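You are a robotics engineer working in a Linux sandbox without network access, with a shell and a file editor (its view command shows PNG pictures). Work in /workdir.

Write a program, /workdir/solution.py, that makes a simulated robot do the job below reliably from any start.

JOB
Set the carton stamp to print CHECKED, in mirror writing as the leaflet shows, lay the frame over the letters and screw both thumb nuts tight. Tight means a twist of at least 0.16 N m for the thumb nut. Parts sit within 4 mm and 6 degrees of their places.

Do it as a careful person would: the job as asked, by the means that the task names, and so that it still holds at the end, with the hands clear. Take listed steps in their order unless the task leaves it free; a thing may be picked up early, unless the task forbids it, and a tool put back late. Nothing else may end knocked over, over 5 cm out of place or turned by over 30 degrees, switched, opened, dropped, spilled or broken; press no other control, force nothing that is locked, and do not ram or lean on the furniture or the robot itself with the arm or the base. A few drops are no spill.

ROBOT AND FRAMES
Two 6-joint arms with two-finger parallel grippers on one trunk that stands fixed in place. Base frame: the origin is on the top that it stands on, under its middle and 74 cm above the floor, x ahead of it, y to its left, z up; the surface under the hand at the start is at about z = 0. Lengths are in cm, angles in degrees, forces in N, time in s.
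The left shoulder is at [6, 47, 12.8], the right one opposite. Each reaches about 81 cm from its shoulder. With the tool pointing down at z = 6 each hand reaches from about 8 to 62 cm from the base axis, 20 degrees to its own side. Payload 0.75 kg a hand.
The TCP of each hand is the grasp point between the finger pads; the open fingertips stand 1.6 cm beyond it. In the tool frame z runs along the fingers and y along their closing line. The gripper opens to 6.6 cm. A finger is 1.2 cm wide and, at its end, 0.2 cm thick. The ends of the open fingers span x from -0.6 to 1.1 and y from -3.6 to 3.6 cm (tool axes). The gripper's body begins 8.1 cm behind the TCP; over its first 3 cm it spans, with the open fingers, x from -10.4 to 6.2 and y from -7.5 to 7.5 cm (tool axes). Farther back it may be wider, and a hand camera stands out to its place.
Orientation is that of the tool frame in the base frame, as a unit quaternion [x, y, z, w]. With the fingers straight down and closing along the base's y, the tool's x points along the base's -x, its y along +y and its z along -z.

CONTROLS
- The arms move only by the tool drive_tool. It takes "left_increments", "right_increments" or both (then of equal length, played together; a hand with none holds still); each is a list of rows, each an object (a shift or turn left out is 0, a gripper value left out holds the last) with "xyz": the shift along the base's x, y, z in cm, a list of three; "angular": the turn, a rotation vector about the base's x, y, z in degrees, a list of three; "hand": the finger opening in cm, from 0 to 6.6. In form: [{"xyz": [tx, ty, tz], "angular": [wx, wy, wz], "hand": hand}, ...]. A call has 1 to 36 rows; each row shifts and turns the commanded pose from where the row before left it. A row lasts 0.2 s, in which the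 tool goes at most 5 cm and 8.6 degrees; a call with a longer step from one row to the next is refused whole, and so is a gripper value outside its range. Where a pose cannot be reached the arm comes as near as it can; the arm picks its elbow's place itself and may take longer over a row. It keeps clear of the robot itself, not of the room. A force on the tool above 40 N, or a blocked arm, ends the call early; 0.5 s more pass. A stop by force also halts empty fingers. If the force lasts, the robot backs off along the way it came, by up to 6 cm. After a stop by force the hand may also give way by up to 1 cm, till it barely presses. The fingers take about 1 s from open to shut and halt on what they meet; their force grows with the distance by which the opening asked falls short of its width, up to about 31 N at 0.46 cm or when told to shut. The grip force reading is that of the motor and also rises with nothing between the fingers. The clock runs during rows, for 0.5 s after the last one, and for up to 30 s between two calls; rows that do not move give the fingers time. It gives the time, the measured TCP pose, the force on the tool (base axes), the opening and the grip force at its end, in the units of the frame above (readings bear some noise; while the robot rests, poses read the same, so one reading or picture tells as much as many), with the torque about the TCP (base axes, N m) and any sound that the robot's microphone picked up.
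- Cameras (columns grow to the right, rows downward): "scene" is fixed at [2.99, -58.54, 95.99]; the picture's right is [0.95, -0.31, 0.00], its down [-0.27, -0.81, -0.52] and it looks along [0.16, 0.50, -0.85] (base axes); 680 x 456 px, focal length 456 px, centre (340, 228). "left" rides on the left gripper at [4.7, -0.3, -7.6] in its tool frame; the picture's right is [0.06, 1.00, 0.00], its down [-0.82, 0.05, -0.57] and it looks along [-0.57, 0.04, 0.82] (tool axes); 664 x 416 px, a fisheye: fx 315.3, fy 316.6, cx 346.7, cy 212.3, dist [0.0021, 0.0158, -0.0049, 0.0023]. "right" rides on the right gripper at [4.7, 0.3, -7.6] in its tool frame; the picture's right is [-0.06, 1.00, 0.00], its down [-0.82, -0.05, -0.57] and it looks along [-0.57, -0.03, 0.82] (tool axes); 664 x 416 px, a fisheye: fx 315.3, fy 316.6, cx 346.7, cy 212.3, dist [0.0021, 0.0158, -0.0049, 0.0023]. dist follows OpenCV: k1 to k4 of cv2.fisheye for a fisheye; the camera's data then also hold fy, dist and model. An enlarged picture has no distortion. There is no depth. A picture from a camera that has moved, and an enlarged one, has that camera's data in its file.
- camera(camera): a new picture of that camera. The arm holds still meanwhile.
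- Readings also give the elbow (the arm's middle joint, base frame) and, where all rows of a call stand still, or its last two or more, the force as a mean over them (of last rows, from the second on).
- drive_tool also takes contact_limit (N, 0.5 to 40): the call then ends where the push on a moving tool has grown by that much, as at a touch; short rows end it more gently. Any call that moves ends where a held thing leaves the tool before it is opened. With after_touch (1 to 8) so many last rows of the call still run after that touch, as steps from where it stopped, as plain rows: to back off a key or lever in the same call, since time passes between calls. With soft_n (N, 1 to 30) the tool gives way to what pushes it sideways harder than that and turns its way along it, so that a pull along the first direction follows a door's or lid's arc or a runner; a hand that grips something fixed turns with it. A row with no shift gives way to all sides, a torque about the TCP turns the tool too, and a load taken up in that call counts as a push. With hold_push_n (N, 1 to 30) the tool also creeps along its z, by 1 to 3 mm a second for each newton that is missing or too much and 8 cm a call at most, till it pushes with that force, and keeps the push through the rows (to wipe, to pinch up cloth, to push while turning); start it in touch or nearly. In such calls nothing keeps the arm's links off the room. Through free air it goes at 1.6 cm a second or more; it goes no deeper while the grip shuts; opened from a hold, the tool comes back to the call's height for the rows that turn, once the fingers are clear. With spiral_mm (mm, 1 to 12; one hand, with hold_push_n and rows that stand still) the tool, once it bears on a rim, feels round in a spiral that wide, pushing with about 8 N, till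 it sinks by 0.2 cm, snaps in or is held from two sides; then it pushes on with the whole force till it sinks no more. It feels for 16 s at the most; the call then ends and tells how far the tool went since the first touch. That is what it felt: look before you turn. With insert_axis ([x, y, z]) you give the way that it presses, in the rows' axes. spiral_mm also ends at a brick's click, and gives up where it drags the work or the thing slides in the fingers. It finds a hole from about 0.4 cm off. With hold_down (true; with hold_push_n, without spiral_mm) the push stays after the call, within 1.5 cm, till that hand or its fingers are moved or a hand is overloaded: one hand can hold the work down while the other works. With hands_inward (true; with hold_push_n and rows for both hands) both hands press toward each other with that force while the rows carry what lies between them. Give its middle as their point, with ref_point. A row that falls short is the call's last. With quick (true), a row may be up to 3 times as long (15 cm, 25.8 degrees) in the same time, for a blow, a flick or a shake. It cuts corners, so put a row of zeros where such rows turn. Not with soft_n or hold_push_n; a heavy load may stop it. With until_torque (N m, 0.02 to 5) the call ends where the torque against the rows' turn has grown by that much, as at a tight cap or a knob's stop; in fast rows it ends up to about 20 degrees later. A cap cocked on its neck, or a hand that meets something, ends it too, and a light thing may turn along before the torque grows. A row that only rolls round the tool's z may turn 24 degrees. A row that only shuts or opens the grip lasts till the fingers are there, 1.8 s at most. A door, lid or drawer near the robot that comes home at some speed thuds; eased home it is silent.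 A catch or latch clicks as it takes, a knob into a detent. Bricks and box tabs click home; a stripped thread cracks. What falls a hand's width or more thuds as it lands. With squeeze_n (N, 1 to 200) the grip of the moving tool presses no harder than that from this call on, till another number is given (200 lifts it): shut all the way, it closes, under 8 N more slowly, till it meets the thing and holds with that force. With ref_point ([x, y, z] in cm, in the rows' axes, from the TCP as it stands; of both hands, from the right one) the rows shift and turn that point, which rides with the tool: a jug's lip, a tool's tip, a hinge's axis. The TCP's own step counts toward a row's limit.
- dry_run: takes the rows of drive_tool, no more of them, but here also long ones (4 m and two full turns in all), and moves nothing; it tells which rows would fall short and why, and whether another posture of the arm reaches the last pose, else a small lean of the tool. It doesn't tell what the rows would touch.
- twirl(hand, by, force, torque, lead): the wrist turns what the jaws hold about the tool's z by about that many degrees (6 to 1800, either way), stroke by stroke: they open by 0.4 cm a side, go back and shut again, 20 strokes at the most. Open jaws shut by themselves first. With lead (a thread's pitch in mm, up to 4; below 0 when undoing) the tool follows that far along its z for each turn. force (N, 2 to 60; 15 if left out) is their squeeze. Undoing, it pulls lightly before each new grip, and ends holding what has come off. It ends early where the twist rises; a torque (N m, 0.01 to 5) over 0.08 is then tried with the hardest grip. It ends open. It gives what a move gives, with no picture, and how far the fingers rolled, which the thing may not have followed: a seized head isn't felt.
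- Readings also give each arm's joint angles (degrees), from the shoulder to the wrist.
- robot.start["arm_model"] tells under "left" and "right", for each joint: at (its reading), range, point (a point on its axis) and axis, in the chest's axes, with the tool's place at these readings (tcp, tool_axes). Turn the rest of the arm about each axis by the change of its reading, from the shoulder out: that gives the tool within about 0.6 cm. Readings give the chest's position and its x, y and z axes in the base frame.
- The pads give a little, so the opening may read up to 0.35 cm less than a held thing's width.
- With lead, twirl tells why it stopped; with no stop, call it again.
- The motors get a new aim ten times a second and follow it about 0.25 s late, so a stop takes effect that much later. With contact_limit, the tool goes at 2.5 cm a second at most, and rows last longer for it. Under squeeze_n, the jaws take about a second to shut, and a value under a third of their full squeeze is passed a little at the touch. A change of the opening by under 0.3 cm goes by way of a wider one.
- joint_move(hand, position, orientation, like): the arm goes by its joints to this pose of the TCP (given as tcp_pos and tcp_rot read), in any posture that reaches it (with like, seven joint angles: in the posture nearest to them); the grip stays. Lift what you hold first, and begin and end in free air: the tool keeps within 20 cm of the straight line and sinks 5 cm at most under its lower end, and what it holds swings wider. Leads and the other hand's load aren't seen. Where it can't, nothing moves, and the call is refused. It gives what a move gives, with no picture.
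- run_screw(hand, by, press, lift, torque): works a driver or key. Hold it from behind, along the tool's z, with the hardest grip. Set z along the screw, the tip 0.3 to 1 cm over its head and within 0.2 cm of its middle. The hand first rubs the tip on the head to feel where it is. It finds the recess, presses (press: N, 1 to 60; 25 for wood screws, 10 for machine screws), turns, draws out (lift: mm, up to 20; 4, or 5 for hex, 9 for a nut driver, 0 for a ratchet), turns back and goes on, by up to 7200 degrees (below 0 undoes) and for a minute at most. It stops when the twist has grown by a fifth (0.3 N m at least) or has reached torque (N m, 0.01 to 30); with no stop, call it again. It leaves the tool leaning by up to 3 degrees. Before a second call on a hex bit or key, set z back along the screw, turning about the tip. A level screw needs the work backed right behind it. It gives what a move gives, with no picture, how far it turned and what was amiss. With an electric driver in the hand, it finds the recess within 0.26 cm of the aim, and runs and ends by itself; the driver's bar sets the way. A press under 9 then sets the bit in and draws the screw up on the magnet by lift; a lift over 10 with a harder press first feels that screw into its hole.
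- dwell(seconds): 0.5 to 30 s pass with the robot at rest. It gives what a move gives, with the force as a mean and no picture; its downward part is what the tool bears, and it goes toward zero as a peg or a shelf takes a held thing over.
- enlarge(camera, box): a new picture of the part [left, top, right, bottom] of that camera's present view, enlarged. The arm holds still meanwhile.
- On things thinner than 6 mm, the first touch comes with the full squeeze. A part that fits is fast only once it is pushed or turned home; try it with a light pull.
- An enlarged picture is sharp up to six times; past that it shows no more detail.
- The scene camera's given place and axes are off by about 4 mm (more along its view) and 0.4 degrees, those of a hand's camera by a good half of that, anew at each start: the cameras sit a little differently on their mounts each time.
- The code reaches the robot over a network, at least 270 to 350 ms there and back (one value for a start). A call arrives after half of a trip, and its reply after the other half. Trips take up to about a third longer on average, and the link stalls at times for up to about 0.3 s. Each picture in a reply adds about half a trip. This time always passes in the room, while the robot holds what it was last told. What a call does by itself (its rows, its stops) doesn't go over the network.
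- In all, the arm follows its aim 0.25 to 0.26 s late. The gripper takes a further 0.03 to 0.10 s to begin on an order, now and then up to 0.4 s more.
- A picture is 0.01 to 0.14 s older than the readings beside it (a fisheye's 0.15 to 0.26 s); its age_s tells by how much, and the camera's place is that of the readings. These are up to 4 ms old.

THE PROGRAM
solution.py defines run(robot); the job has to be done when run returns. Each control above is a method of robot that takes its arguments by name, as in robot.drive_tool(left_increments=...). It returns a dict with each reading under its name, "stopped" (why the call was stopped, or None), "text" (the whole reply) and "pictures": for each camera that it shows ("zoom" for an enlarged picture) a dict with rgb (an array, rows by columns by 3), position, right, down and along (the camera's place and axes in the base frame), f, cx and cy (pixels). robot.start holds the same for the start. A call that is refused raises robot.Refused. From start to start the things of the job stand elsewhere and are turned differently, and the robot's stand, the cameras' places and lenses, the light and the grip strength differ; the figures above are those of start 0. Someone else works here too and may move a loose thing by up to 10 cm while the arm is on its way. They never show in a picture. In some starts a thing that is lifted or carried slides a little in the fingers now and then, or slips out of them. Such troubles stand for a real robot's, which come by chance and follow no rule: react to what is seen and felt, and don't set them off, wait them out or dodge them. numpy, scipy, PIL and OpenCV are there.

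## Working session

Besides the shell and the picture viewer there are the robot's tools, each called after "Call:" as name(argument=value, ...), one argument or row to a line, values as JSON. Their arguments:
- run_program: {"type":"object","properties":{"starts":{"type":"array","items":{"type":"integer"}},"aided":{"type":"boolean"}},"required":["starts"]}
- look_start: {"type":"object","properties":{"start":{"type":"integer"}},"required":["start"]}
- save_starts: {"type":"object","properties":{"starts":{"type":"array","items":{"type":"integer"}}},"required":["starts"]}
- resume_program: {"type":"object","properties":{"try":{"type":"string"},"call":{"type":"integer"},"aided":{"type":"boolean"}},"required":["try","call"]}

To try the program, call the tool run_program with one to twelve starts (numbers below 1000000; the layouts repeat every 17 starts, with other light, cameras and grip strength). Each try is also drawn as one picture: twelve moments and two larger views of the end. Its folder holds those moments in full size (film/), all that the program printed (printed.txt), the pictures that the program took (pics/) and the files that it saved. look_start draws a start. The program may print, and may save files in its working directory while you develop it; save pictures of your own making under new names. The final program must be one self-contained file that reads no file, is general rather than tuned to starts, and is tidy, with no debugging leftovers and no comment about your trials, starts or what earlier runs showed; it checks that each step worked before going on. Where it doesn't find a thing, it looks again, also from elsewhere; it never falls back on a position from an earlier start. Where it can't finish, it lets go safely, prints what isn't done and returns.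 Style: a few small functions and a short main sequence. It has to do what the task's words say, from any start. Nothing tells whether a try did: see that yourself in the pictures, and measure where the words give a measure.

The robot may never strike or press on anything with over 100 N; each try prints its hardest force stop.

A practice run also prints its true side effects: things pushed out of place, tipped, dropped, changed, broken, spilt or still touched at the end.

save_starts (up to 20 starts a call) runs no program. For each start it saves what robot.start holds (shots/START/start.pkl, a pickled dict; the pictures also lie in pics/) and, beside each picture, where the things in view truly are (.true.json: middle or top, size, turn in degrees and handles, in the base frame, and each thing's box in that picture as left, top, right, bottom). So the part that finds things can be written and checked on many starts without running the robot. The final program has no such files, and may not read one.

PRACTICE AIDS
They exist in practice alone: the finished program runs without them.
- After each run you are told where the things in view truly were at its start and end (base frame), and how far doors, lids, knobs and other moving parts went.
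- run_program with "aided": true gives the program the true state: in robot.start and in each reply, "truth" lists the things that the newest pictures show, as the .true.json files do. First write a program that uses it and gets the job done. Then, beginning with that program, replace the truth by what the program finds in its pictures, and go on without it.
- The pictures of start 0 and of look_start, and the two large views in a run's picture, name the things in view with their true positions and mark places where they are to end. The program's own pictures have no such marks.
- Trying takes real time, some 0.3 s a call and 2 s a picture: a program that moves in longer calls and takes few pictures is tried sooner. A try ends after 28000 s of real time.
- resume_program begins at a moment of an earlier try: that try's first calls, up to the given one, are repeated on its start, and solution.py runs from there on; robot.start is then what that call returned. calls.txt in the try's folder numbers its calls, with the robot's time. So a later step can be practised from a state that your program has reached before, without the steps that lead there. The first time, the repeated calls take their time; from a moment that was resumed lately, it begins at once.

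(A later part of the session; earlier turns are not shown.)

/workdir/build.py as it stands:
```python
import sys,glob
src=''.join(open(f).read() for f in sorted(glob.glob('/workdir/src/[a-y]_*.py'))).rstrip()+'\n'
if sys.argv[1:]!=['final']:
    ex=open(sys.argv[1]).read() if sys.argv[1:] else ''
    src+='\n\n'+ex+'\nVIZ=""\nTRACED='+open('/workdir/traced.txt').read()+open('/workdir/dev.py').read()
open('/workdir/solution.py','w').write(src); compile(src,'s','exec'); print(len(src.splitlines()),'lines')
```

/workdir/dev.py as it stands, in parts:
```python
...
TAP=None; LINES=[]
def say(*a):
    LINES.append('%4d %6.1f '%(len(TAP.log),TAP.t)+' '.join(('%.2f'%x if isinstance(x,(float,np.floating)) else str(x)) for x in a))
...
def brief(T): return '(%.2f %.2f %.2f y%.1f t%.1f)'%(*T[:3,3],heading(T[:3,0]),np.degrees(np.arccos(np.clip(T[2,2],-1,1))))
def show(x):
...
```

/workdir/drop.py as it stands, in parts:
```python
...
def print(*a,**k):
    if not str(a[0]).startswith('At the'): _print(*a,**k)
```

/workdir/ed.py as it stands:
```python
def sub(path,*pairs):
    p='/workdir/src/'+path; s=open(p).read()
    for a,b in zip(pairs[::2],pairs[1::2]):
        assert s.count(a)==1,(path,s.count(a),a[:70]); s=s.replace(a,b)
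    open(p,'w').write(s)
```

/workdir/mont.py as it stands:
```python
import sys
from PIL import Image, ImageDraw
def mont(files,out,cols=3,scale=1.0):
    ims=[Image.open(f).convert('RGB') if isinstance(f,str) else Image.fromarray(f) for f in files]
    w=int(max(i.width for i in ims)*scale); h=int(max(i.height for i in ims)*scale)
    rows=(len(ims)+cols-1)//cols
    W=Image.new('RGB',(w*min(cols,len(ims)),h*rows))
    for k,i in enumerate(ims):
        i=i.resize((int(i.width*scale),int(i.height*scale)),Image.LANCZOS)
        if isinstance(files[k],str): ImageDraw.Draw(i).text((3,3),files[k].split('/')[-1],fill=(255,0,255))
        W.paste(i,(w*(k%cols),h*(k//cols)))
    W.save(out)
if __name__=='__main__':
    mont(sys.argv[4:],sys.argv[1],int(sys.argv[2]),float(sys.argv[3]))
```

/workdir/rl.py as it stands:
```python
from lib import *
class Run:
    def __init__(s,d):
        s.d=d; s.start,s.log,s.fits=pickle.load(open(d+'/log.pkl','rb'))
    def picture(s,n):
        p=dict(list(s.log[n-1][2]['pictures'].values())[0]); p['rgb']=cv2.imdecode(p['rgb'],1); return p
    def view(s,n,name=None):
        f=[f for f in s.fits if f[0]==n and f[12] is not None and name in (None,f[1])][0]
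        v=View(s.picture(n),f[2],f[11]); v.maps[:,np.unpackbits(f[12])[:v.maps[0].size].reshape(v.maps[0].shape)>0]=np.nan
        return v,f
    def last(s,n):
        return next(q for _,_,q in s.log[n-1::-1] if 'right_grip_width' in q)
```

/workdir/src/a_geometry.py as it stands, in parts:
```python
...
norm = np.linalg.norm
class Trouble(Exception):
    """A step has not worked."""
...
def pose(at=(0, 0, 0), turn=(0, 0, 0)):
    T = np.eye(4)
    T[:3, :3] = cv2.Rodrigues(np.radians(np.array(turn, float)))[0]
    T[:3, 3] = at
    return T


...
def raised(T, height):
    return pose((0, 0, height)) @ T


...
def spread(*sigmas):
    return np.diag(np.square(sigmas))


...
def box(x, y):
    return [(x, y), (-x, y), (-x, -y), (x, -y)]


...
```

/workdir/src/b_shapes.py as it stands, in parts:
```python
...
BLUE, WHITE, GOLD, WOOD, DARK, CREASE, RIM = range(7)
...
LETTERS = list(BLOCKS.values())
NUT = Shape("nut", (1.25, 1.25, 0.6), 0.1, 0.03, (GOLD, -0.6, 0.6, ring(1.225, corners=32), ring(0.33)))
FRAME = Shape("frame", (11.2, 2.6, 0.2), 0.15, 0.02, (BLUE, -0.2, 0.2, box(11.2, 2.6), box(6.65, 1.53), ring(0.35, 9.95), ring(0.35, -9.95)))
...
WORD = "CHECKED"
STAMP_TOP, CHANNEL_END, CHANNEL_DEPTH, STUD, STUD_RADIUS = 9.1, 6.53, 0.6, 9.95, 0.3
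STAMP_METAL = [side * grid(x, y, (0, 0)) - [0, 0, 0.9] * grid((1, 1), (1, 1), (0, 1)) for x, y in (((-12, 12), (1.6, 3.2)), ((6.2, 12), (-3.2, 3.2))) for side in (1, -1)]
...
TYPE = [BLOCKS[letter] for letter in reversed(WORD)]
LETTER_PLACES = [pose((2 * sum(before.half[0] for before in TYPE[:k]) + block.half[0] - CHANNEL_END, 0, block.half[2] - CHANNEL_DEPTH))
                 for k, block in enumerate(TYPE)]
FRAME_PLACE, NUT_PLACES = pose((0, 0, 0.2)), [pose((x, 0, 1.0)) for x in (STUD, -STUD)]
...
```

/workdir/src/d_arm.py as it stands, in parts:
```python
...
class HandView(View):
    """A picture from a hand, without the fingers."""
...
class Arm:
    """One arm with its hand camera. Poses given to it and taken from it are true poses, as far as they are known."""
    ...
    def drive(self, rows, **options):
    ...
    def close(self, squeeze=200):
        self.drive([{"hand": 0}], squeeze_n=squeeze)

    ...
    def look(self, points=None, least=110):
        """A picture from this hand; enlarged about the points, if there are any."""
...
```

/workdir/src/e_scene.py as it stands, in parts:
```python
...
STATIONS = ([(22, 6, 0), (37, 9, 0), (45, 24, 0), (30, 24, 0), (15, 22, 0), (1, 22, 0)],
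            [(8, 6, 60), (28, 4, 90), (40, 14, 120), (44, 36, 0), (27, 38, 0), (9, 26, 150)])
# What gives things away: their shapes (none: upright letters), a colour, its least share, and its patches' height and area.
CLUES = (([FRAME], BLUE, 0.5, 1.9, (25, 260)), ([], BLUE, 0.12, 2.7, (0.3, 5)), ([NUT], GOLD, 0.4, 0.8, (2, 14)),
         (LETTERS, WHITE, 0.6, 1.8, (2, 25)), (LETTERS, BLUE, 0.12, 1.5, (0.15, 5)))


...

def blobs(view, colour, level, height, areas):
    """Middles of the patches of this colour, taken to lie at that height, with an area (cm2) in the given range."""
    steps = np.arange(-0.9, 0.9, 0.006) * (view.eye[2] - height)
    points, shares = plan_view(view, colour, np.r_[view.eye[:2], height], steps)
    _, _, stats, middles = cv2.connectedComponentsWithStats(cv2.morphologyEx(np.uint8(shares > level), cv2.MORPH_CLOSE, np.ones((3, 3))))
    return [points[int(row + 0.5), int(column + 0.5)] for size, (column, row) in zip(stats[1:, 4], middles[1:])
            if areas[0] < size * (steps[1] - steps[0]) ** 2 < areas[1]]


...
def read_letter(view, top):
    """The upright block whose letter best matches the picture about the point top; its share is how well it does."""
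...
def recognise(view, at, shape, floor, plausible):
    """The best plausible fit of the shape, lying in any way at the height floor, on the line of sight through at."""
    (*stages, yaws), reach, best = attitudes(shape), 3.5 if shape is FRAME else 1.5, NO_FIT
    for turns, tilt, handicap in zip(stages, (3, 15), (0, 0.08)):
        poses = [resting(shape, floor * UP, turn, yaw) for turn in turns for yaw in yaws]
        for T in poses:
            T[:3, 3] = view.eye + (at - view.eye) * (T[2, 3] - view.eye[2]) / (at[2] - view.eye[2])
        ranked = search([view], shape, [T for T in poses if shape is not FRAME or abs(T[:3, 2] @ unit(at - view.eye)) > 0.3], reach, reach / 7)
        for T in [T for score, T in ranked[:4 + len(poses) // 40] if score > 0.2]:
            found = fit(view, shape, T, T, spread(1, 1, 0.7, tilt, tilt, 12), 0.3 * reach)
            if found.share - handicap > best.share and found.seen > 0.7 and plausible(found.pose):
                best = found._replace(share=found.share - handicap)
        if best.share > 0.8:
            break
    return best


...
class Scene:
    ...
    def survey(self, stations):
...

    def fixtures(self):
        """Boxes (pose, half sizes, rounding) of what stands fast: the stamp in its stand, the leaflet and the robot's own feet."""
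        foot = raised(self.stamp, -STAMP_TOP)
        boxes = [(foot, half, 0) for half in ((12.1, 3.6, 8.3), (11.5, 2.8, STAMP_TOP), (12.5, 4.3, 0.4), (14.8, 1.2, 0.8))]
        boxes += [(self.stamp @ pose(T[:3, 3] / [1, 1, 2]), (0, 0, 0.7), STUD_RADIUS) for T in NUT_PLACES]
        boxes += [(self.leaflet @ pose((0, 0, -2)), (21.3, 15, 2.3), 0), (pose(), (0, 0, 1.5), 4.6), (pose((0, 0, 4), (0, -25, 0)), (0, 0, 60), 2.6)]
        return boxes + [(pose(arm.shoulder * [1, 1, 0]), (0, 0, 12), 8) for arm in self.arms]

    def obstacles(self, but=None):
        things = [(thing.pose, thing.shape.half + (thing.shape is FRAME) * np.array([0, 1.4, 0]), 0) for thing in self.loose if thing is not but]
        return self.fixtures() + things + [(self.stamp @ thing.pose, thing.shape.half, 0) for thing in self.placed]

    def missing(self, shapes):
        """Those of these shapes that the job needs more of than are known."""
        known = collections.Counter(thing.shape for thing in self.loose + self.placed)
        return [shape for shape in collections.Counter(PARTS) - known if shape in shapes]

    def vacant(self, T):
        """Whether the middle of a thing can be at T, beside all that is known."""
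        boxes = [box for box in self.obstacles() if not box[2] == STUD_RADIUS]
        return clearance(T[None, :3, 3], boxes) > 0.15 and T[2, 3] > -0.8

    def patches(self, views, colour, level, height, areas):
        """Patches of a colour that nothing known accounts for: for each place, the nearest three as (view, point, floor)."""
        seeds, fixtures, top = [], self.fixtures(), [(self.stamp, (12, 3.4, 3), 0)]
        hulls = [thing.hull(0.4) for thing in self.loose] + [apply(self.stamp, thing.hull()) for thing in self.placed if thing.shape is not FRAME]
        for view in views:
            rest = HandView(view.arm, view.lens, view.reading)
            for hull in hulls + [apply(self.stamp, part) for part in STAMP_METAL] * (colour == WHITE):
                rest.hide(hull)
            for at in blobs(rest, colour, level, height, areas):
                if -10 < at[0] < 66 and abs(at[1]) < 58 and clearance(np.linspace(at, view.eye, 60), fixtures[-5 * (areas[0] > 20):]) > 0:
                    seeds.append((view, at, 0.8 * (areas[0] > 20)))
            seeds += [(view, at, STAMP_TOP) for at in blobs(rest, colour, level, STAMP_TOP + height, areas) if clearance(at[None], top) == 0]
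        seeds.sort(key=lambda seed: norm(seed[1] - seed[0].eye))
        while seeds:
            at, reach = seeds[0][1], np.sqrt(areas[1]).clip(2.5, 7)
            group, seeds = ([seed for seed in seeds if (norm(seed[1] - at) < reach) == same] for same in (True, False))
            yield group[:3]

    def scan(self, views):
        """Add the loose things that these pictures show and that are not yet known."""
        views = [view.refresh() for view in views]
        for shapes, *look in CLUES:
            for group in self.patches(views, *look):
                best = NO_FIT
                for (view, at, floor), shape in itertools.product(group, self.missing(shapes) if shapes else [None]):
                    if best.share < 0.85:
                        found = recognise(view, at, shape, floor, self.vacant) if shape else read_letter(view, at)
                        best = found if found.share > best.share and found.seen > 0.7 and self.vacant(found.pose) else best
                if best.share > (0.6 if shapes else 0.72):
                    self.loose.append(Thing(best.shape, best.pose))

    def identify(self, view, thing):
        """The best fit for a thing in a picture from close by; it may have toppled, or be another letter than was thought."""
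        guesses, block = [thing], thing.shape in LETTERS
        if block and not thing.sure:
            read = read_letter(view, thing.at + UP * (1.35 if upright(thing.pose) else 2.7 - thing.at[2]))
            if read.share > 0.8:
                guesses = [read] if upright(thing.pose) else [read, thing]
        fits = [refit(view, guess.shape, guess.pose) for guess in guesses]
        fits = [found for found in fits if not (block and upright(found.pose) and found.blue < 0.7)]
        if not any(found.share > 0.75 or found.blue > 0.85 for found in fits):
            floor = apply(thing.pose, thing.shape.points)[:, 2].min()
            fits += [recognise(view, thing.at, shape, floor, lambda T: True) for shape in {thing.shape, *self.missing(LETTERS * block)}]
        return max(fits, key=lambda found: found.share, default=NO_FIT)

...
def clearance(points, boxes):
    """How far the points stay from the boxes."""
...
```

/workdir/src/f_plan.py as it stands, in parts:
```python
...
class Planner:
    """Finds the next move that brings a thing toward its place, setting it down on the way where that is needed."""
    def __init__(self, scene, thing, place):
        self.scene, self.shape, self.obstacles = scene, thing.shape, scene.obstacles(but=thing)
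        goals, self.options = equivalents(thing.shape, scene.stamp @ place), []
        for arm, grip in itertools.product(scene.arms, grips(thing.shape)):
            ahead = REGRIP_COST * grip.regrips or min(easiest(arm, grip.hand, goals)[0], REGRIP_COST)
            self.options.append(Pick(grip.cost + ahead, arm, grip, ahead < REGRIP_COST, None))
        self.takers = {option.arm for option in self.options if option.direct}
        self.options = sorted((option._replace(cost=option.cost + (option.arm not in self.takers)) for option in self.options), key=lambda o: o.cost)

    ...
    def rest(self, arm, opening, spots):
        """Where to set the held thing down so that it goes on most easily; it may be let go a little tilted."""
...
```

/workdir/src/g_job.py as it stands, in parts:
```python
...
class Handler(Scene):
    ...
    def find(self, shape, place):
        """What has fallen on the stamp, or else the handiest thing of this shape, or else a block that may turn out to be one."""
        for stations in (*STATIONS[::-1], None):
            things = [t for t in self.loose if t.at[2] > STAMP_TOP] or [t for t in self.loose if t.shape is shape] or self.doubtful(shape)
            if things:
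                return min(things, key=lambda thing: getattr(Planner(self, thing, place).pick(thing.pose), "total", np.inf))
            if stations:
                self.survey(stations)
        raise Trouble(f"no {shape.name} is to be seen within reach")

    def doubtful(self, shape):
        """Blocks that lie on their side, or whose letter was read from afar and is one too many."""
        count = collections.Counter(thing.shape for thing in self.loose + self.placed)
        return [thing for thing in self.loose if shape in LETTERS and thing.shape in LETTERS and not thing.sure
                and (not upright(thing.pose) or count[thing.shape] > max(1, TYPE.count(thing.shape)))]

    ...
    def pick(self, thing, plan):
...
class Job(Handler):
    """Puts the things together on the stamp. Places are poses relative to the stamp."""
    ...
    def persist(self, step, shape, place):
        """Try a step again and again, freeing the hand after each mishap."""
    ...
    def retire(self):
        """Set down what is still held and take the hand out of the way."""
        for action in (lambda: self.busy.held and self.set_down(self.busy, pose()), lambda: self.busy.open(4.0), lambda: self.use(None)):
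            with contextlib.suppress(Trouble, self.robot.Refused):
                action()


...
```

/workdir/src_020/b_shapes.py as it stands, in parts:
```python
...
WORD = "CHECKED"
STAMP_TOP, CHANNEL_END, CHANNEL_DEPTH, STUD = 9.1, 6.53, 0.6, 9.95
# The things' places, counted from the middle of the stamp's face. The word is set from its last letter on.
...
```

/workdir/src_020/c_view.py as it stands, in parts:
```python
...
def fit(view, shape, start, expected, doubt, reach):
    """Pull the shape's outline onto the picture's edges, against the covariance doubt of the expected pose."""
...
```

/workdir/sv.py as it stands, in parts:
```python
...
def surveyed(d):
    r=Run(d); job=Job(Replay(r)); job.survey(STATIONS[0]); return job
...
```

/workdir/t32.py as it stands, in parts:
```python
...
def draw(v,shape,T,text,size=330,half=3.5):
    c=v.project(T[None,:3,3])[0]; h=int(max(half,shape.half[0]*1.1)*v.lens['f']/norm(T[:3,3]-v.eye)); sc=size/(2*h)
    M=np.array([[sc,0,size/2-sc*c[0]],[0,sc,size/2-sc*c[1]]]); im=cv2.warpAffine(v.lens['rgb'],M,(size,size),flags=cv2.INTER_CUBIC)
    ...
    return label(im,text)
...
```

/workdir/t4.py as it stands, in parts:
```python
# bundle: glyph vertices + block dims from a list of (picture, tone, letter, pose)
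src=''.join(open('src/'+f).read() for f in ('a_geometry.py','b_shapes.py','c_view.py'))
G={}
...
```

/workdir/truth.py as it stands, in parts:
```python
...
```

View /workdir/v/a.png

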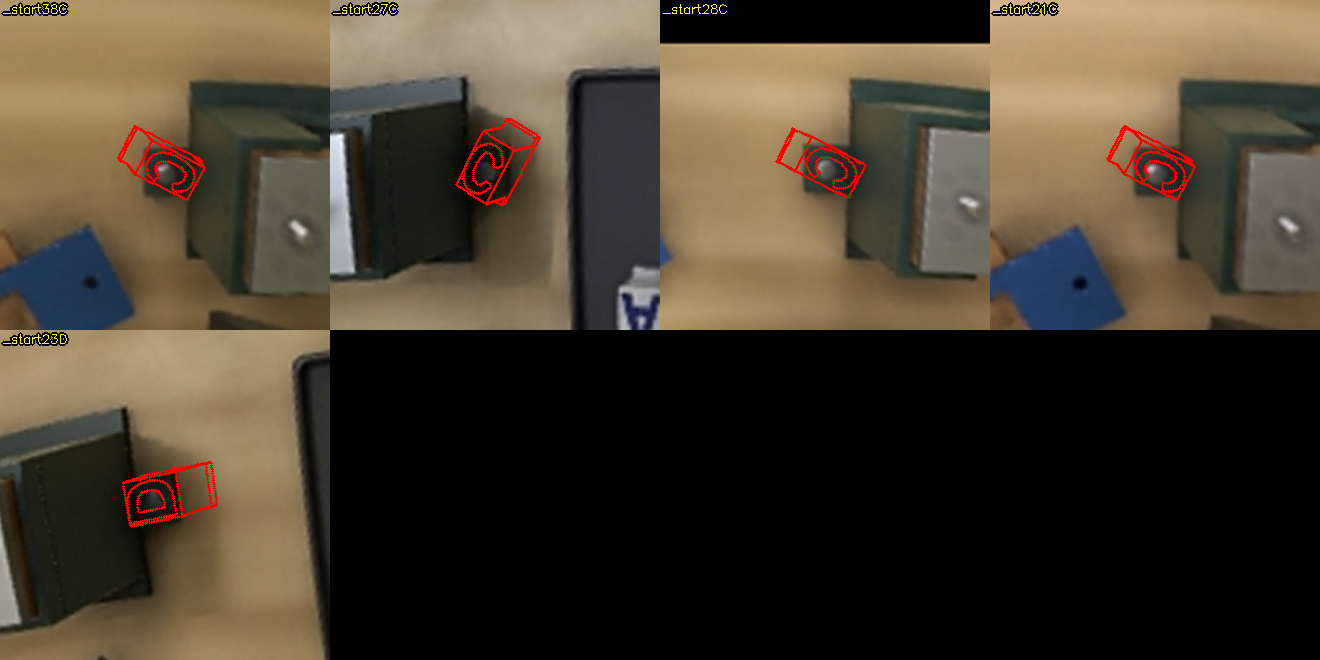

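```bash
cd /workdir && cat > e.py <<'F'
from ed import sub
sub('e_scene.py',
'''# What gives things away: their shapes (none: upright letters), a colour, its least share, and its patches' height and area.
CLUES = (([FRAME], BLUE, 0.5, 1.9, (25, 260)), ([], BLUE, 0.12, 2.7, (0.3, 5)), ([NUT], GOLD, 0.4, 0.8, (2, 14)),
         (LETTERS, WHITE, 0.6, 1.8, (2, 25)), (LETTERS, BLUE, 0.12, 1.5, (0.15, 5)))
''',
'''# What gives things away: their shapes (none: upright letters), a colour, its least share, the height and the areas
# of its patches, the height of what the things rest on, and the least share of a fit that counts.
Clue = collections.namedtuple("Clue", "shapes colour level height areas floor least")
CLUES = (Clue([FRAME], BLUE, 0.5, 1.9, (25, 260), 0.8, 0.6), Clue([], BLUE, 0.12, 2.7, (0.3, 5), 0, 0.72),
         Clue([NUT], GOLD, 0.4, 0.8, (2, 14), 0, 0.6), Clue(LETTERS, WHITE, 0.6, 1.8, (2, 25), 0, 0.66),
         Clue(LETTERS, BLUE, 0.12, 1.5, (0.15, 5), 0, 0.66))
''',
'''def blobs(view, colour, level, height, areas):''','''def blobs(view, colour, level, height, areas):''',
'found.seen > 0.7 and plausible(found.pose):','found.seen > 0.7 and plausible(found):',
'''    def fixtures(self):
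        """Boxes (pose, half sizes, rounding) of what stands fast: the stamp in its stand, the leaflet and the robot's own feet."""
        foot = raised(self.stamp, -STAMP_TOP)
        boxes = [(foot, half, 0) for half in ((12.1, 3.6, 8.3), (11.5, 2.8, STAMP_TOP), (12.5, 4.3, 0.4), (14.8, 1.2, 0.8))]
        boxes += [(self.stamp @ pose(T[:3, 3] / [1, 1, 2]), (0, 0, 0.7), STUD_RADIUS) for T in NUT_PLACES]
        boxes += [(self.leaflet @ pose((0, 0, -2)), (21.3, 15, 2.3), 0), (pose(), (0, 0, 1.5), 4.6), (pose((0, 0, 4), (0, -25, 0)), (0, 0, 60), 2.6)]
        return boxes + [(pose(arm.shoulder * [1, 1, 0]), (0, 0, 12), 8) for arm in self.arms]

    def obstacles(self, but=None):
        things = [(thing.pose, thing.shape.half + (thing.shape is FRAME) * np.array([0, 1.4, 0]), 0) for thing in self.loose if thing is not but]
        return self.fixtures() + things + [(self.stamp @ thing.pose, thing.shape.half, 0) for thing in self.placed]
''',
'''    def surroundings(self):
        """Boxes (pose, half sizes, rounding) for the leaflet and the robot's own feet."""
        boxes = [(self.leaflet @ pose((0, 0, -2)), (21.3, 15, 2.3), 0), (pose(), (0, 0, 1.5), 4.6), (pose((0, 0, 4), (0, -25, 0)), (0, 0, 60), 2.6)]
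        return boxes + [(pose(arm.shoulder * [1, 1, 0]), (0, 0, 12), 8) for arm in self.arms]

    def fixtures(self):
        """Boxes for all that stands fast: the surroundings and the stamp in its stand."""
        foot = raised(self.stamp, -STAMP_TOP)
        boxes = [(foot, half, 0) for half in ((12.1, 3.6, 8.3), (11.5, 2.8, STAMP_TOP), (12.5, 4.3, 0.4), (14.8, 1.2, 0.8))]
        return self.surroundings() + boxes + [(self.stamp @ pose(T[:3, 3] / [1, 1, 2]), (0, 0, 0.7), 0.3) for T in NUT_PLACES]

    def things(self, but=None):
        """Boxes for the things; the frame's takes in its rest."""
        boxes = [(thing.pose, thing.shape.half + (0, 1.4 * (thing.shape is FRAME), 0), 0) for thing in self.loose if thing is not but]
        return boxes + [(self.stamp @ thing.pose, thing.shape.half, 0) for thing in self.placed]
''',
'''    def vacant(self, T):
        """Whether the middle of a thing can be at T, beside all that is known."""
        boxes = [box for box in self.obstacles() if not box[2] == STUD_RADIUS]
        return clearance(T[None, :3, 3], boxes) > 0.15 and T[2, 3] > -0.8

    def patches(self, views, colour, level, height, areas):
        """Patches of a colour that nothing known accounts for: for each place, the nearest three as (view, point, floor)."""
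        seeds, fixtures, top = [], self.fixtures(), [(self.stamp, (12, 3.4, 3), 0)]
''',
'''    def plausible(self, found):
        """Whether a fit is well in view and has room beside all that is known."""
        at = found.pose[None, :3, 3]
        free = at[0, 2] > STAMP_TOP or at[0, 2] > -0.8 and clearance(at, self.fixtures()) > 0.9 * found.shape.half.min()
        return free and found.seen > 0.7 and clearance(at, self.things()) > 0.15

    def patches(self, views, clue):
        """Patches that nothing known accounts for: for each place, the nearest three as (view, point, floor)."""
        seeds, top, (_, colour, level, height, areas, floor, _) = [], [(self.stamp, (12, 3.4, 3), 0)], clue
        screens = self.surroundings() if FRAME in clue.shapes else self.fixtures() + top
''',
'''clearance(np.linspace(at, view.eye, 60), fixtures[-5 * (areas[0] > 20):]) > 0:
                    seeds.append((view, at, 0.8 * (areas[0] > 20)))''','''clearance(np.linspace(at, view.eye, 60), screens) > 0:
                    seeds.append((view, at, floor))''',
'''        for shapes, *look in CLUES:
            for group in self.patches(views, *look):
                best = NO_FIT
                for (view, at, floor), shape in itertools.product(group, self.missing(shapes) if shapes else [None]):
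                    if best.share < 0.85:
                        found = recognise(view, at, shape, floor, self.vacant) if shape else read_letter(view, at)
                        best = found if found.share > best.share and found.seen > 0.7 and self.vacant(found.pose) else best
                if best.share > (0.6 if shapes else 0.72):
''',
'''        for clue in CLUES:
            for group in self.patches(views, clue):
                best = NO_FIT
                for (view, at, floor), shape in itertools.product(group, self.missing(clue.shapes) if clue.shapes else [None]):
                    if best.share < 0.85:
                        found = recognise(view, at, shape, floor, self.plausible) if shape else read_letter(view, at)
                        best = found if found.share > best.share and self.plausible(found) else best
                if best.share > clue.least:
''',
'floor, lambda T: True)','floor, lambda found: found.seen > 0.7)',
'if found.share - handicap > best.share and found.seen > 0.7 and plausible(found):','if found.share - handicap > best.share and plausible(found):')
sub('f_plan.py','scene.obstacles(but=thing)','scene.fixtures() + scene.things(but=thing)')
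sub('b_shapes.py','STUD, STUD_RADIUS = 9.1, 6.53, 0.6, 9.95, 0.3','STUD = 9.1, 6.53, 0.6, 9.95')
F
python3 e.py && python3 build.py && (python3 sv.py runs/014_start17 runs/014_start19 runs/018_start20 runs/019_start38 > o1.txt & python3 sv.py runs/016_start25 runs/016_start22 runs/018_start27 runs/014_start23 > o2.txt; wait; cat o1.txt o2.txt); cat lib.py | head -30
```

```text
1411 lines
014_start17 0 129s D as C tilt 1/0; EXTRA D[-10.  56.   2.] | frame[ 39. -35.   2.]:0.00(15s) frame[ 37. -36.   2.]:0.95(0s) nut[ 41. -18.   1.]:0.94(0s) nut[ 21. -45.   1.]:0.90(0s) D[ -4. -36.   2.]:0.00(8s) D[24.  5.  2.]:0.00(9s) D[7. 2. 2.]:0.00(9s) D[26. -3.  2.]:0.00(9s) D[25. -5.  2.]:0.00(10s) D[ 4. -4.  2.]:0.61(11s) D[43. 57.  2.]:0.00(8s) D[-9. 55.  2.]:0.80(9s)
014_start19 2 60s frame as frame tilt 15/0 | frame[ 38. -33.   2.]:0.53(10s) frame[ 39. -34.   2.]:0.84(11s) frame[ 39. -34.   2.]:0.74(10s) nut[38. -6.  1.]:0.95(0s) nut[ 11. -18.   1.]:0.73(1s) nut[ 11. -18.   1.]:0.87(0s)
018_start20 3 25s MISS nut[-1.3, -31.6, 0.6] | frame[ 25. -42.   2.]:0.94(0s) nut[ 10. -33.   1.]:0.95(0s)
019_start38 4 29s  | frame[ 30. -26.   2.]:0.94(0s) nut[  3. -19.   1.]:0.94(0s) nut[ 17. -36.   1.]:0.95(0s)
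016_start25 8 84s E as E tilt 104/90 | frame[ 28. -39.   2.]:0.94(1s) nut[ 16. -11.   1.]:0.95(0s) nut[ 33. -10.   1.]:0.95(0s) E[19. -3.  2.]:0.70(14s) E[19. -3.  2.]:0.76(16s) E[21.  0.  2.]:0.00(13s)
016_start22 5 34s  | frame[ 33. -40.   2.]:0.95(1s) nut[ 31. -26.   1.]:0.95(0s) nut[ 13. -20.   1.]:0.95(0s)
018_start27 10 26s  | frame[ 27. -40.   2.]:0.95(0s) nut[ 16. -12.   1.]:0.89(0s) nut[ 23. -21.   1.]:0.83(0s) nut[ 22. -21.   1.]:0.93(0s)
014_start23 6 27s  | frame[ 42. -44.   2.]:0.93(1s) nut[ 21. -19.   1.]:0.91(0s) nut[ 39. -23.   1.]:0.93(0s)
import glob
SRC=''.join(open(f).read() for f in sorted(glob.glob('/workdir/src/[a-y]_*.py')))
exec(compile(SRC,'solution','exec'))
import pickle,time,json,sys
from viz import *
from mont import mont
def tool(r,h):
    T=pose(r[h+'_tcp_pos']); T[:3,:3]=Rotation.from_quat(r[h+'_tcp_rot']).as_matrix(); return T
np.set_printoptions(precision=2,suppress=True,linewidth=170)
```

```bash
cd /workdir && cat > t34.py <<'F'
from sv import *
from t32 import draw
import lib
ims=[]; ALL=[]
_r=lib.recognise
def r2(view,at,*a):
    r=_r(view,at,*a); ALL.append((view,at,r)); return r
lib.recognise=r2
for d in sys.argv[1:]:
    ALL.clear(); job=surveyed(d)
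    for view,at,r in ALL:
        if 0.55<r.share<0.86:
            v=HandView(view.arm,view.lens,view.reading); ims.append(draw(v,r.shape,r.pose,d[-8:]+r.shape.name+' %.2f'%r.share,half=6))
            print(d,r.shape.name,at,r.pose[:3,3],r.share,r.blue,r.seen,view.eye,np.degrees(np.arccos(r.pose[2,2])))
mont(ims,'v/a.png',4)
F
python3 t34.py runs/014_start17 runs/014_start19 runs/016_start25; grep survey runs/018_start20/trace.txt | cut -c1-700
```

```text
runs/014_start17 D [ 4.23 -4.18  1.8 ] [ 3.43 -5.5   1.83] 0.6126070038910506 0.0 1.0 [-3.75 22.2  38.75] 152.75124757543034
runs/014_start17 D [-8.85 54.79  1.8 ] [-10.05  56.18   1.61] 0.8032684824902724 0.0 1.0 [-3.75 22.2  38.75] 150.0927693110799
runs/014_start19 frame [ 38.64 -33.94   1.9 ] [ 40.   -38.58   3.51] 0.8446794871794873 0.9246794871794872 1.0 [31.64 -9.77 37.23] 15.460174935714075
runs/014_start19 frame [ 38.56 -34.2    1.9 ] [ 40.7  -38.28   0.69] 0.7406716417910447 0.7406716417910447 0.8608837970540099 [ 10.47 -21.57  38.2 ] 1.426112222244522
runs/014_start19 nut [ 10.69 -18.42   0.8 ] [ 10.68 -18.45   0.38] 0.7255813953488373 0.0 1.0 [ 10.47 -21.57  38.2 ] 0.6345127637268232
runs/016_start25 E [18.65 -3.31  1.8 ] [18.56 -3.18  1.19] 0.7006451612903226 0.0 1.0 [17.55 -5.07 38.47] 94.71497817478082
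runs/016_start25 E [18.52 -3.35  1.8 ] [18.39 -3.26  1.63] 0.7617554858934169 0.9065420560747663 1.0 [ 10.16 -21.19  39.43] 104.45561670801466
  27   32.0   survey  [[22 6 0] [37 9 0] [45 24 0] [30 24 0] [15 22 0] [1 22 0]] = True frame(24.62 -43.18 1.41 y54.5 t1.2) D(26.50 25.78 1.51 y-52.8 t1.8) A(26.49 11.30 1.38 y-92.6 t1.3) E(29.56 -7.12 1.19 y-131.5 t0.5) H(32.48 1.94 1.24 y15.7 t0.7) E(32.95 10.62 1.17 y64.2 t0.9) C(4.27 7.40 1.28 y-161.0 t0.4) C(18.13 38.98 1.21 y39.0 t0.3) K(8.76 -1.76 1.26 y6.6 t0.3) nut(9.78 -32.75 0.39 y-0.8 t1.7) stamp(20.35 -10.26 9.10 y-89.6 t0.0) leaflet(47.55 -1.55 13.25 y-102.0 t63.0)
 685 1070.5   survey  [[8 6 60] [28 4 90] [40 14 120] [44 36 0] [27 38 0] [9 26 150]] = True A(26.49 11.30 1.38 y-92.6 t1.3) nut(-0.82 -31.72 0.72 y0.0 t1.4) stamp(20.20 -10.15 9.10 y-90.0 t0.0) leaflet(47.55 -1.55 13.25 y-102.0 t63.0)
```

View /workdir/v/a.png

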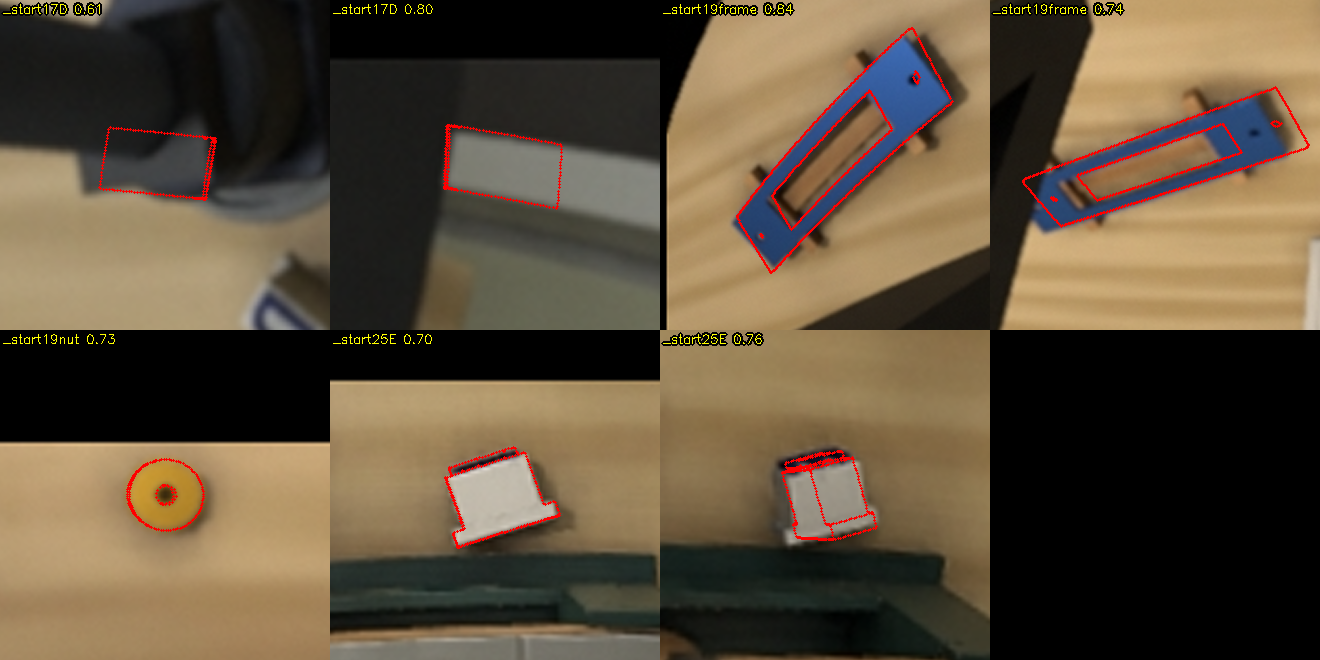

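```bash
cd /workdir && cat > e.py <<'F'
from ed import sub
sub('e_scene.py','3.5 if shape is FRAME else 1.5','5.0 if shape is FRAME else 1.5',
'''            found = fit(view, shape, T, T, spread(1, 1, 0.7, tilt, tilt, 12), 0.3 * reach)
            if found.share - handicap > best.share and plausible(found):
                best = found._replace(share=found.share - handicap)
        if best.share > 0.8:
            break
    return best
''','''            found = fit(view, shape, T, T, spread(1, 1, 0.7, tilt, tilt, 12), min(0.3 * reach, 1))
            if found.share - handicap > best.share and plausible(found):
                best = found._replace(share=found.share - handicap)
        if best.share > 0.8:
            break
    return best._replace(share=best.share - 0.012 * (shape in LETTERS) * max(0, norm(at - view.eye) - 37))
''')
sub('g_job.py','''        """What has fallen on the stamp, or else the handiest thing of this shape, or else a block that may turn out to be one."""
        for stations in (*STATIONS[::-1], None):
            things = [t for t in self.loose if t.at[2] > STAMP_TOP] or [t for t in self.loose if t.shape is shape] or self.doubtful(shape)
            if things:
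                return min(things, key=lambda thing: getattr(Planner(self, thing, place).pick(thing.pose), "total", np.inf))
''','''        """What has fallen on the stamp, or else the handiest thing that is, or may turn out to be, of this shape."""
        def cost(thing):
            plan = Planner(self, thing, place).pick(thing.pose)
            return (plan.total if plan else 100) + 4 * (thing.shape is not shape)

        for stations in (*STATIONS[::-1], None):
            things = [t for t in self.loose if t.at[2] > STAMP_TOP] or [t for t in self.loose if t.shape is shape] + self.doubtful(shape)
            if things:
                return min(things, key=cost)
''')
F
python3 e.py && python3 build.py && (python3 sv.py runs/014* runs/019* > o1.txt & python3 sv.py runs/016* runs/018* runs/020* > o2.txt; wait; cat o1.txt o2.txt)
```

```text
1415 lines
Still running in the background as job /tmp/bash_jobs.1000/1c872054e873 (pid 10691).Traceback (most recent call last):
  File "/workdir/sv.py", line 20, in <module>
    s=int(d.split('start')[1])%17; t0=time.process_time(); LOG.clear(); job=surveyed(d); t1=time.process_time(); T=[t for t in truth(s) if name(t)]; out=[]
                                                                            ~~~~~~~~^^^
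  File "/workdir/sv.py", line 9, in surveyed
    r=Run(d); job=Job(Replay(r)); job.survey(STATIONS[0]); return job
  File "/workdir/rl.py", line 4, in __init__
    s.d=d; s.start,s.log,s.fits=pickle.load(open(d+'/log.pkl','rb'))
                                            ~~~~^^^^^^^^^^^^^^^^^^^
FileNotFoundError: [Errno 2] No such file or directory: 'runs/014_start33/log.pkl'
```

```bash
cd /workdir && cat > drop.py <<'F'
def experiment(robot):
    seed=int(abs(robot.start['right_contact_force'][0])*1000+robot.start['pictures']['right']['rgb'].sum()%9973)+SALT
    rng=np.random.default_rng(seed); job=Job(robot); state=dict(at=None,left=0,name=None)
    letters=seed%2==0 if MODE is None else MODE
    say('letters',letters)
    pick=Job.pick; drive=Arm.drive; look=Job.look_around
    def pick2(s,thing,plan):
        pick(s,thing,plan)
        state['at']=rng.uniform(0.3,9) if state['left']>0 and rng.random()<(0.6 if letters else 0.9) else None
    def drive2(arm,rows,**o):
        if arm.held and state['at'] is not None and 'xyz' in rows[0] and 'until_torque' not in o:
            if state['at']<0.2*len(rows)+0.6:
                k=min(int(state['at']/0.2),len(rows)-1); state['at']=None; state['left']-=1; state['name']=arm.held.shape.name
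                rows=rows[:k+3]; rows[k]=dict(rows[k],hand=min(arm.opening+0.8,6.6)); held=arm.held; arm.held=None
                drive(arm,rows); drive(arm,[{},{}]); arm.close(); say('INJECT',held.shape.name,brief(arm.tool))
                if arm.opening>1: arm.held=held; return
                raise Trouble('injected slip')
            state['at']-=0.2*len(rows)+0.9
        return drive(arm,rows,**o)
    def look2(s,at):
        n=len(TAP.log); before=list(s.loose); look(s,at); T={}
        for e in TAP.log[n:]:
            tr=e[2].get('truth') or []
            for t in (tr['things'] if isinstance(tr,dict) else tr):
                nm=t['name']; nm=nm[7].upper() if nm.startswith('letter') else 'nut' if 'nut' in nm else 'frame' if nm=='type frame' else None
                if nm==state['name']: T[nm+str(t.get('centre'))]='%s%s y%s t%s'%(nm,t.get('centre'),t.get('yaw'),t.get('tilt'))
        say('DROPPED',*T.values(),'| FOUND',*[show(t) for t in s.loose if t not in before])
    Job.pick=pick2; Arm.drive=drive2; Job.look_around=look2
    steps=[(job.set_letter,b,p) for b,p in zip(TYPE,LETTER_PLACES)] if letters else [(job.lay_frame,FRAME,FRAME_PLACE)]+[(job.screw_nut,NUT,p) for p in NUT_PLACES]
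    job.survey(STATIONS[0])
    for step,shape,place in steps:
        state['left']=1 if letters else 2
        ok=job.persist(step,shape,place); print(shape.name,ok,end='; ')
        if not ok and shape is not NUT: break
    job.retire()
_print=print
def print(*a,**k):
    if not str(a[0]).startswith('At the'): _print(*a,**k)
SALT=0; MODE=None
F
cat slips.py; cat traced.txt; cat tr.sh
```

```text
from rl import *
import glob,os
for d in sorted(sum((glob.glob(a) for a in sys.argv[1:]),[])):
    if not os.path.exists(d+'/log.pkl'): continue
    start,log=pickle.load(open(d+'/log.pkl','rb'))[:2]; t0=None; n=0; out=[]; held=0
    for k,(name,kw,q,*_) in enumerate(log):
        if name!='drive_tool': continue
        side='left' if 'left_increments' in kw else 'right'; rows=kw[side+'_increments']; w=q[side+'_grip_width']
        if any(r.get('hand')==0 for r in rows) and w>1 and q[side+'_tcp_pos'][2]<6: t0=q['time_s']; p0=np.array(q[side+'_tcp_pos']); w0=w; n+=1; continue
        if t0 and any('hand' in r for r in rows): held+=q['time_s']-t0; t0=None
        if t0 and (w<1 or 'left the tool' in (q['stopped'] or '')):
            out.append('pick%d w%.1f dt%.0f from%s at%s'%(n,w0,q['time_s']-t0,p0.round(),np.round(q[side+'_tcp_pos']))); t0=None
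    print(d[5:],'picks',n,'held %.0fs'%held,*out)
["find","approach","set_down","set_letter","lay_frame","screw_nut","recover"]
#!/bin/bash
# tr.sh rundir from to [grep -v pattern]
awk -v a=${2:-0} -v b=${3:-99999} '$1>=a && $1<=b' $1/trace.txt | sed 's/\[0.01 0.01 0.01 0.01 0.01 0.01\]//; s/  */ /g; s/\[3 3 3 0.30 0.30 30\]//; s/measure \([a-zA-Z?]*\) ([^)]*) ([^)]*)/measure \1/' | grep -v -E "${4:-NOTHING}" | cut -c1-${5:-240}
```

```bash
cd /workdir && cat o1.txt o2.txt | cut -c1-330; python3 slips.py 'runs/012*' 'runs/014*' 'runs/016*' 'runs/018*' 'runs/019*'
```

```text
014_start17 0 187s D as C tilt 1/0 | frame[ 39. -35.   2.]:0.00(12s) frame[ 37. -36.   2.]:0.95(0s) nut[ 41. -18.   1.]:0.94(0s) nut[ 21. -45.   1.]:0.90(0s) D[ -4. -36.   2.]:-0.02(9s) D[24.  5.  2.]:-0.05(9s) D[7. 2. 2.]:-0.06(7s) D[26. -3.  2.]:-0.10(9s) D[25. -5.  2.]:-0.14(9s) D[ 4. -4.  2.]:0.50(9s) D[43. 57.  2.]:-0.15(11
014_start19 2 49s  | frame[ 38. -33.   2.]:0.54(13s) frame[ 39. -34.   2.]:0.93(0s) nut[38. -6.  1.]:0.95(0s) nut[ 11. -18.   1.]:0.73(1s) nut[ 11. -18.   1.]:0.87(0s)
014_start21 4 38s  | frame[ 30. -25.   2.]:0.94(1s) nut[  4. -19.   1.]:0.80(0s) nut[ 18. -36.   1.]:0.95(0s)
014_start23 6 34s  | frame[ 42. -44.   2.]:0.93(1s) nut[ 21. -19.   1.]:0.91(0s) nut[ 39. -23.   1.]:0.93(0s)
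014_start26 9 30s  | frame[ 42. -31.   2.]:0.95(1s) nut[ 21. -28.   1.]:0.94(0s) nut[ 23. -37.   1.]:0.74(1s) nut[ 23. -37.   1.]:0.85(0s)
014_start29 12 47s  | frame[ 41. -36.   2.]:0.00(14s) frame[ 39. -35.   2.]:0.97(1s) nut[ 31. -30.   1.]:0.91(0s) nut[ 50. -38.   1.]:0.82(0s) nut[ 50. -37.   1.]:0.81(0s)
014_start31 14 33s  | frame[ 35. -37.   2.]:0.95(1s) nut[ 12. -19.   1.]:0.95(0s) nut[ 20. -40.   1.]:0.75(1s) nut[ 20. -39.   1.]:0.80(1s)
016_start20 3 25s MISS nut[-1.3, -31.6, 0.6] | frame[ 25. -42.   2.]:0.94(0s) nut[ 10. -33.   1.]:0.95(0s)
016_start22 5 36s  | frame[ 33. -40.   2.]:0.95(0s) nut[ 31. -26.   1.]:0.95(0s) nut[ 13. -20.   1.]:0.95(0s)
016_start24 7 35s  | frame[ 27. -42.   2.]:0.95(1s) nut[ 15. -10.   1.]:0.00(1s) nut[ 15. -11.   1.]:0.88(0s) nut[ 18. -40.   1.]:0.93(0s)
016_start25 8 76s  | frame[ 28. -39.   2.]:0.94(1s) nut[ 16. -11.   1.]:0.95(0s) nut[ 33. -10.   1.]:0.95(0s) E[19. -3.  2.]:0.70(13s) E[19. -3.  2.]:0.70(12s) E[21.  0.  2.]:-0.08(15s)
016_start27 10 30s  | frame[ 27. -39.   2.]:0.95(1s) nut[ 15. -12.   1.]:0.85(0s) nut[ 22. -21.   1.]:0.84(0s) nut[ 23. -21.   1.]:0.94(0s)
016_start28 11 33s  | frame[ 36. -29.   2.]:0.98(0s) nut[ 46. -16.   1.]:0.91(0s) nut[ 17. -38.   1.]:0.92(0s)
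016_start30 13 32s  | frame[ 31. -31.   2.]:0.93(0s) nut[29. -7.  1.]:0.94(0s) nut[ 21. -38.   1.]:0.95(0s)
016_start32 15 38s  | frame[ 31. -46.   2.]:0.95(1s) nut[ 12. -22.   1.]:0.94(0s) nut[ 36. -18.   1.]:0.93(0s)
018_start20 3 30s MISS nut[-1.3, -31.6, 0.6] | frame[ 25. -42.   2.]:0.94(0s) nut[ 10. -33.   1.]:0.95(0s)
018_start24 7 36s  | frame[ 28. -42.   2.]:0.95(1s) nut[ 15. -11.   1.]:0.00(1s) nut[ 15. -10.   1.]:0.83(0s) nut[ 14. -11.   1.]:0.78(1s) nut[ 18. -40.   1.]:0.95(0s)
018_start27 10 30s  | frame[ 27. -40.   2.]:0.95(0s) nut[ 16. -12.   1.]:0.89(0s) nut[ 23. -21.   1.]:0.83(0s) nut[ 22. -21.   1.]:0.93(0s)
018_start28 11 33s  | frame[ 37. -29.   2.]:0.98(0s) nut[ 45. -16.   1.]:0.92(0s) nut[ 18. -38.   1.]:0.95(0s)
018_start30 13 35s  | frame[ 31. -31.   2.]:0.96(1s) nut[29. -7.  1.]:0.94(0s) nut[ 21. -38.   1.]:0.94(0s)
018_start32 15 41s  | frame[ 31. -46.   2.]:0.95(1s) nut[ 12. -22.   1.]:0.95(0s) nut[ 36. -18.   1.]:0.93(0s)
020_start36 2 41s  | frame[ 41. -40.   2.]:0.98(1s) nut[38. -6.  1.]:0.93(0s) nut[ 11. -18.   1.]:0.94(0s)
020_start43 9 33s  | frame[ 42. -31.   2.]:0.94(1s) nut[ 22. -28.   1.]:0.91(0s) nut[ 23. -38.   1.]:0.81(0s) nut[ 23. -38.   1.]:0.78(1s) nut[ 23. -37.   1.]:0.81(0s)
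012_start10 picks 18 held 480s
012_start14 picks 4 held 110s
012_start16 picks 13 held 422s
012_start2 picks 1 held 30s
012_start6 picks 18 held 413s pick15 w2.4 dt3 from[14. -6.  2.] at[14. -6.  5.]
012_start9 picks 14 held 414s
014_start17 picks 15 held 413s
014_start19 picks 15 held 487s
014_start21 picks 12 held 323s
014_start23 picks 16 held 361s pick6 w3.5 dt14 from[40. -7.  3.] at[ 14. -10.   4.] pick14 w2.4 dt3 from[ 21. -20.   2.] at[ 21. -20.   5.]
014_start26 picks 14 held 418s
014_start29 picks 14 held 305s pick7 w2.7 dt9 from[50. 30.  2.] at[14. -6. 19.] pick14 w5.1 dt10 from[ 39. -36.   3.] at[ 31. -12.  18.]
014_start31 picks 3 held 89s
016_start20 picks 13 held 372s pick12 w2.4 dt4 from[ 10. -33.   2.] at[ 10. -33.  18.]
016_start22 picks 15 held 473s
016_start24 picks 17 held 669s
016_start25 picks 14 held 420s
016_start27 picks 15 held 460s
016_start28 picks 13 held 506s
016_start30 picks 3 held 122s
016_start32 picks 16 held 488s
018_start20 picks 13 held 431s
018_start24 picks 14 held 481s
018_start27 picks 14 held 514s
018_start28 picks 13 held 498s
018_start30 picks 4 held 166s
018_start32 picks 15 held 482s
019_start30 picks 12 held 552s
019_start34 picks 14 held 498s
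019_start35 picks 13 held 384s
019_start36 picks 16 held 586s
019_start38 picks 15 held 520s pick9 w2.7 dt6 from[32.  9.  3.] at[21. -4. 19.]
019_start40 picks 14 held 480s pick6 w2.7 dt16 from[40. -7.  3.] at[15. -8.  5.] pick8 w1.9 dt12 from[22. 23.  3.] at[15. -6.  4.]
019_start43 picks 15 held 609s pick10 w1.7 dt1 from[10. 30.  2.] at[10. 31.  6.]
019_start44 picks 10 held 1721s
```

```bash
cd /workdir && sed -i 's/^SALT=0; MODE=None/SALT=0; MODE=False/' drop.py && python3 build.py drop.py
```

```text
1454 lines
```

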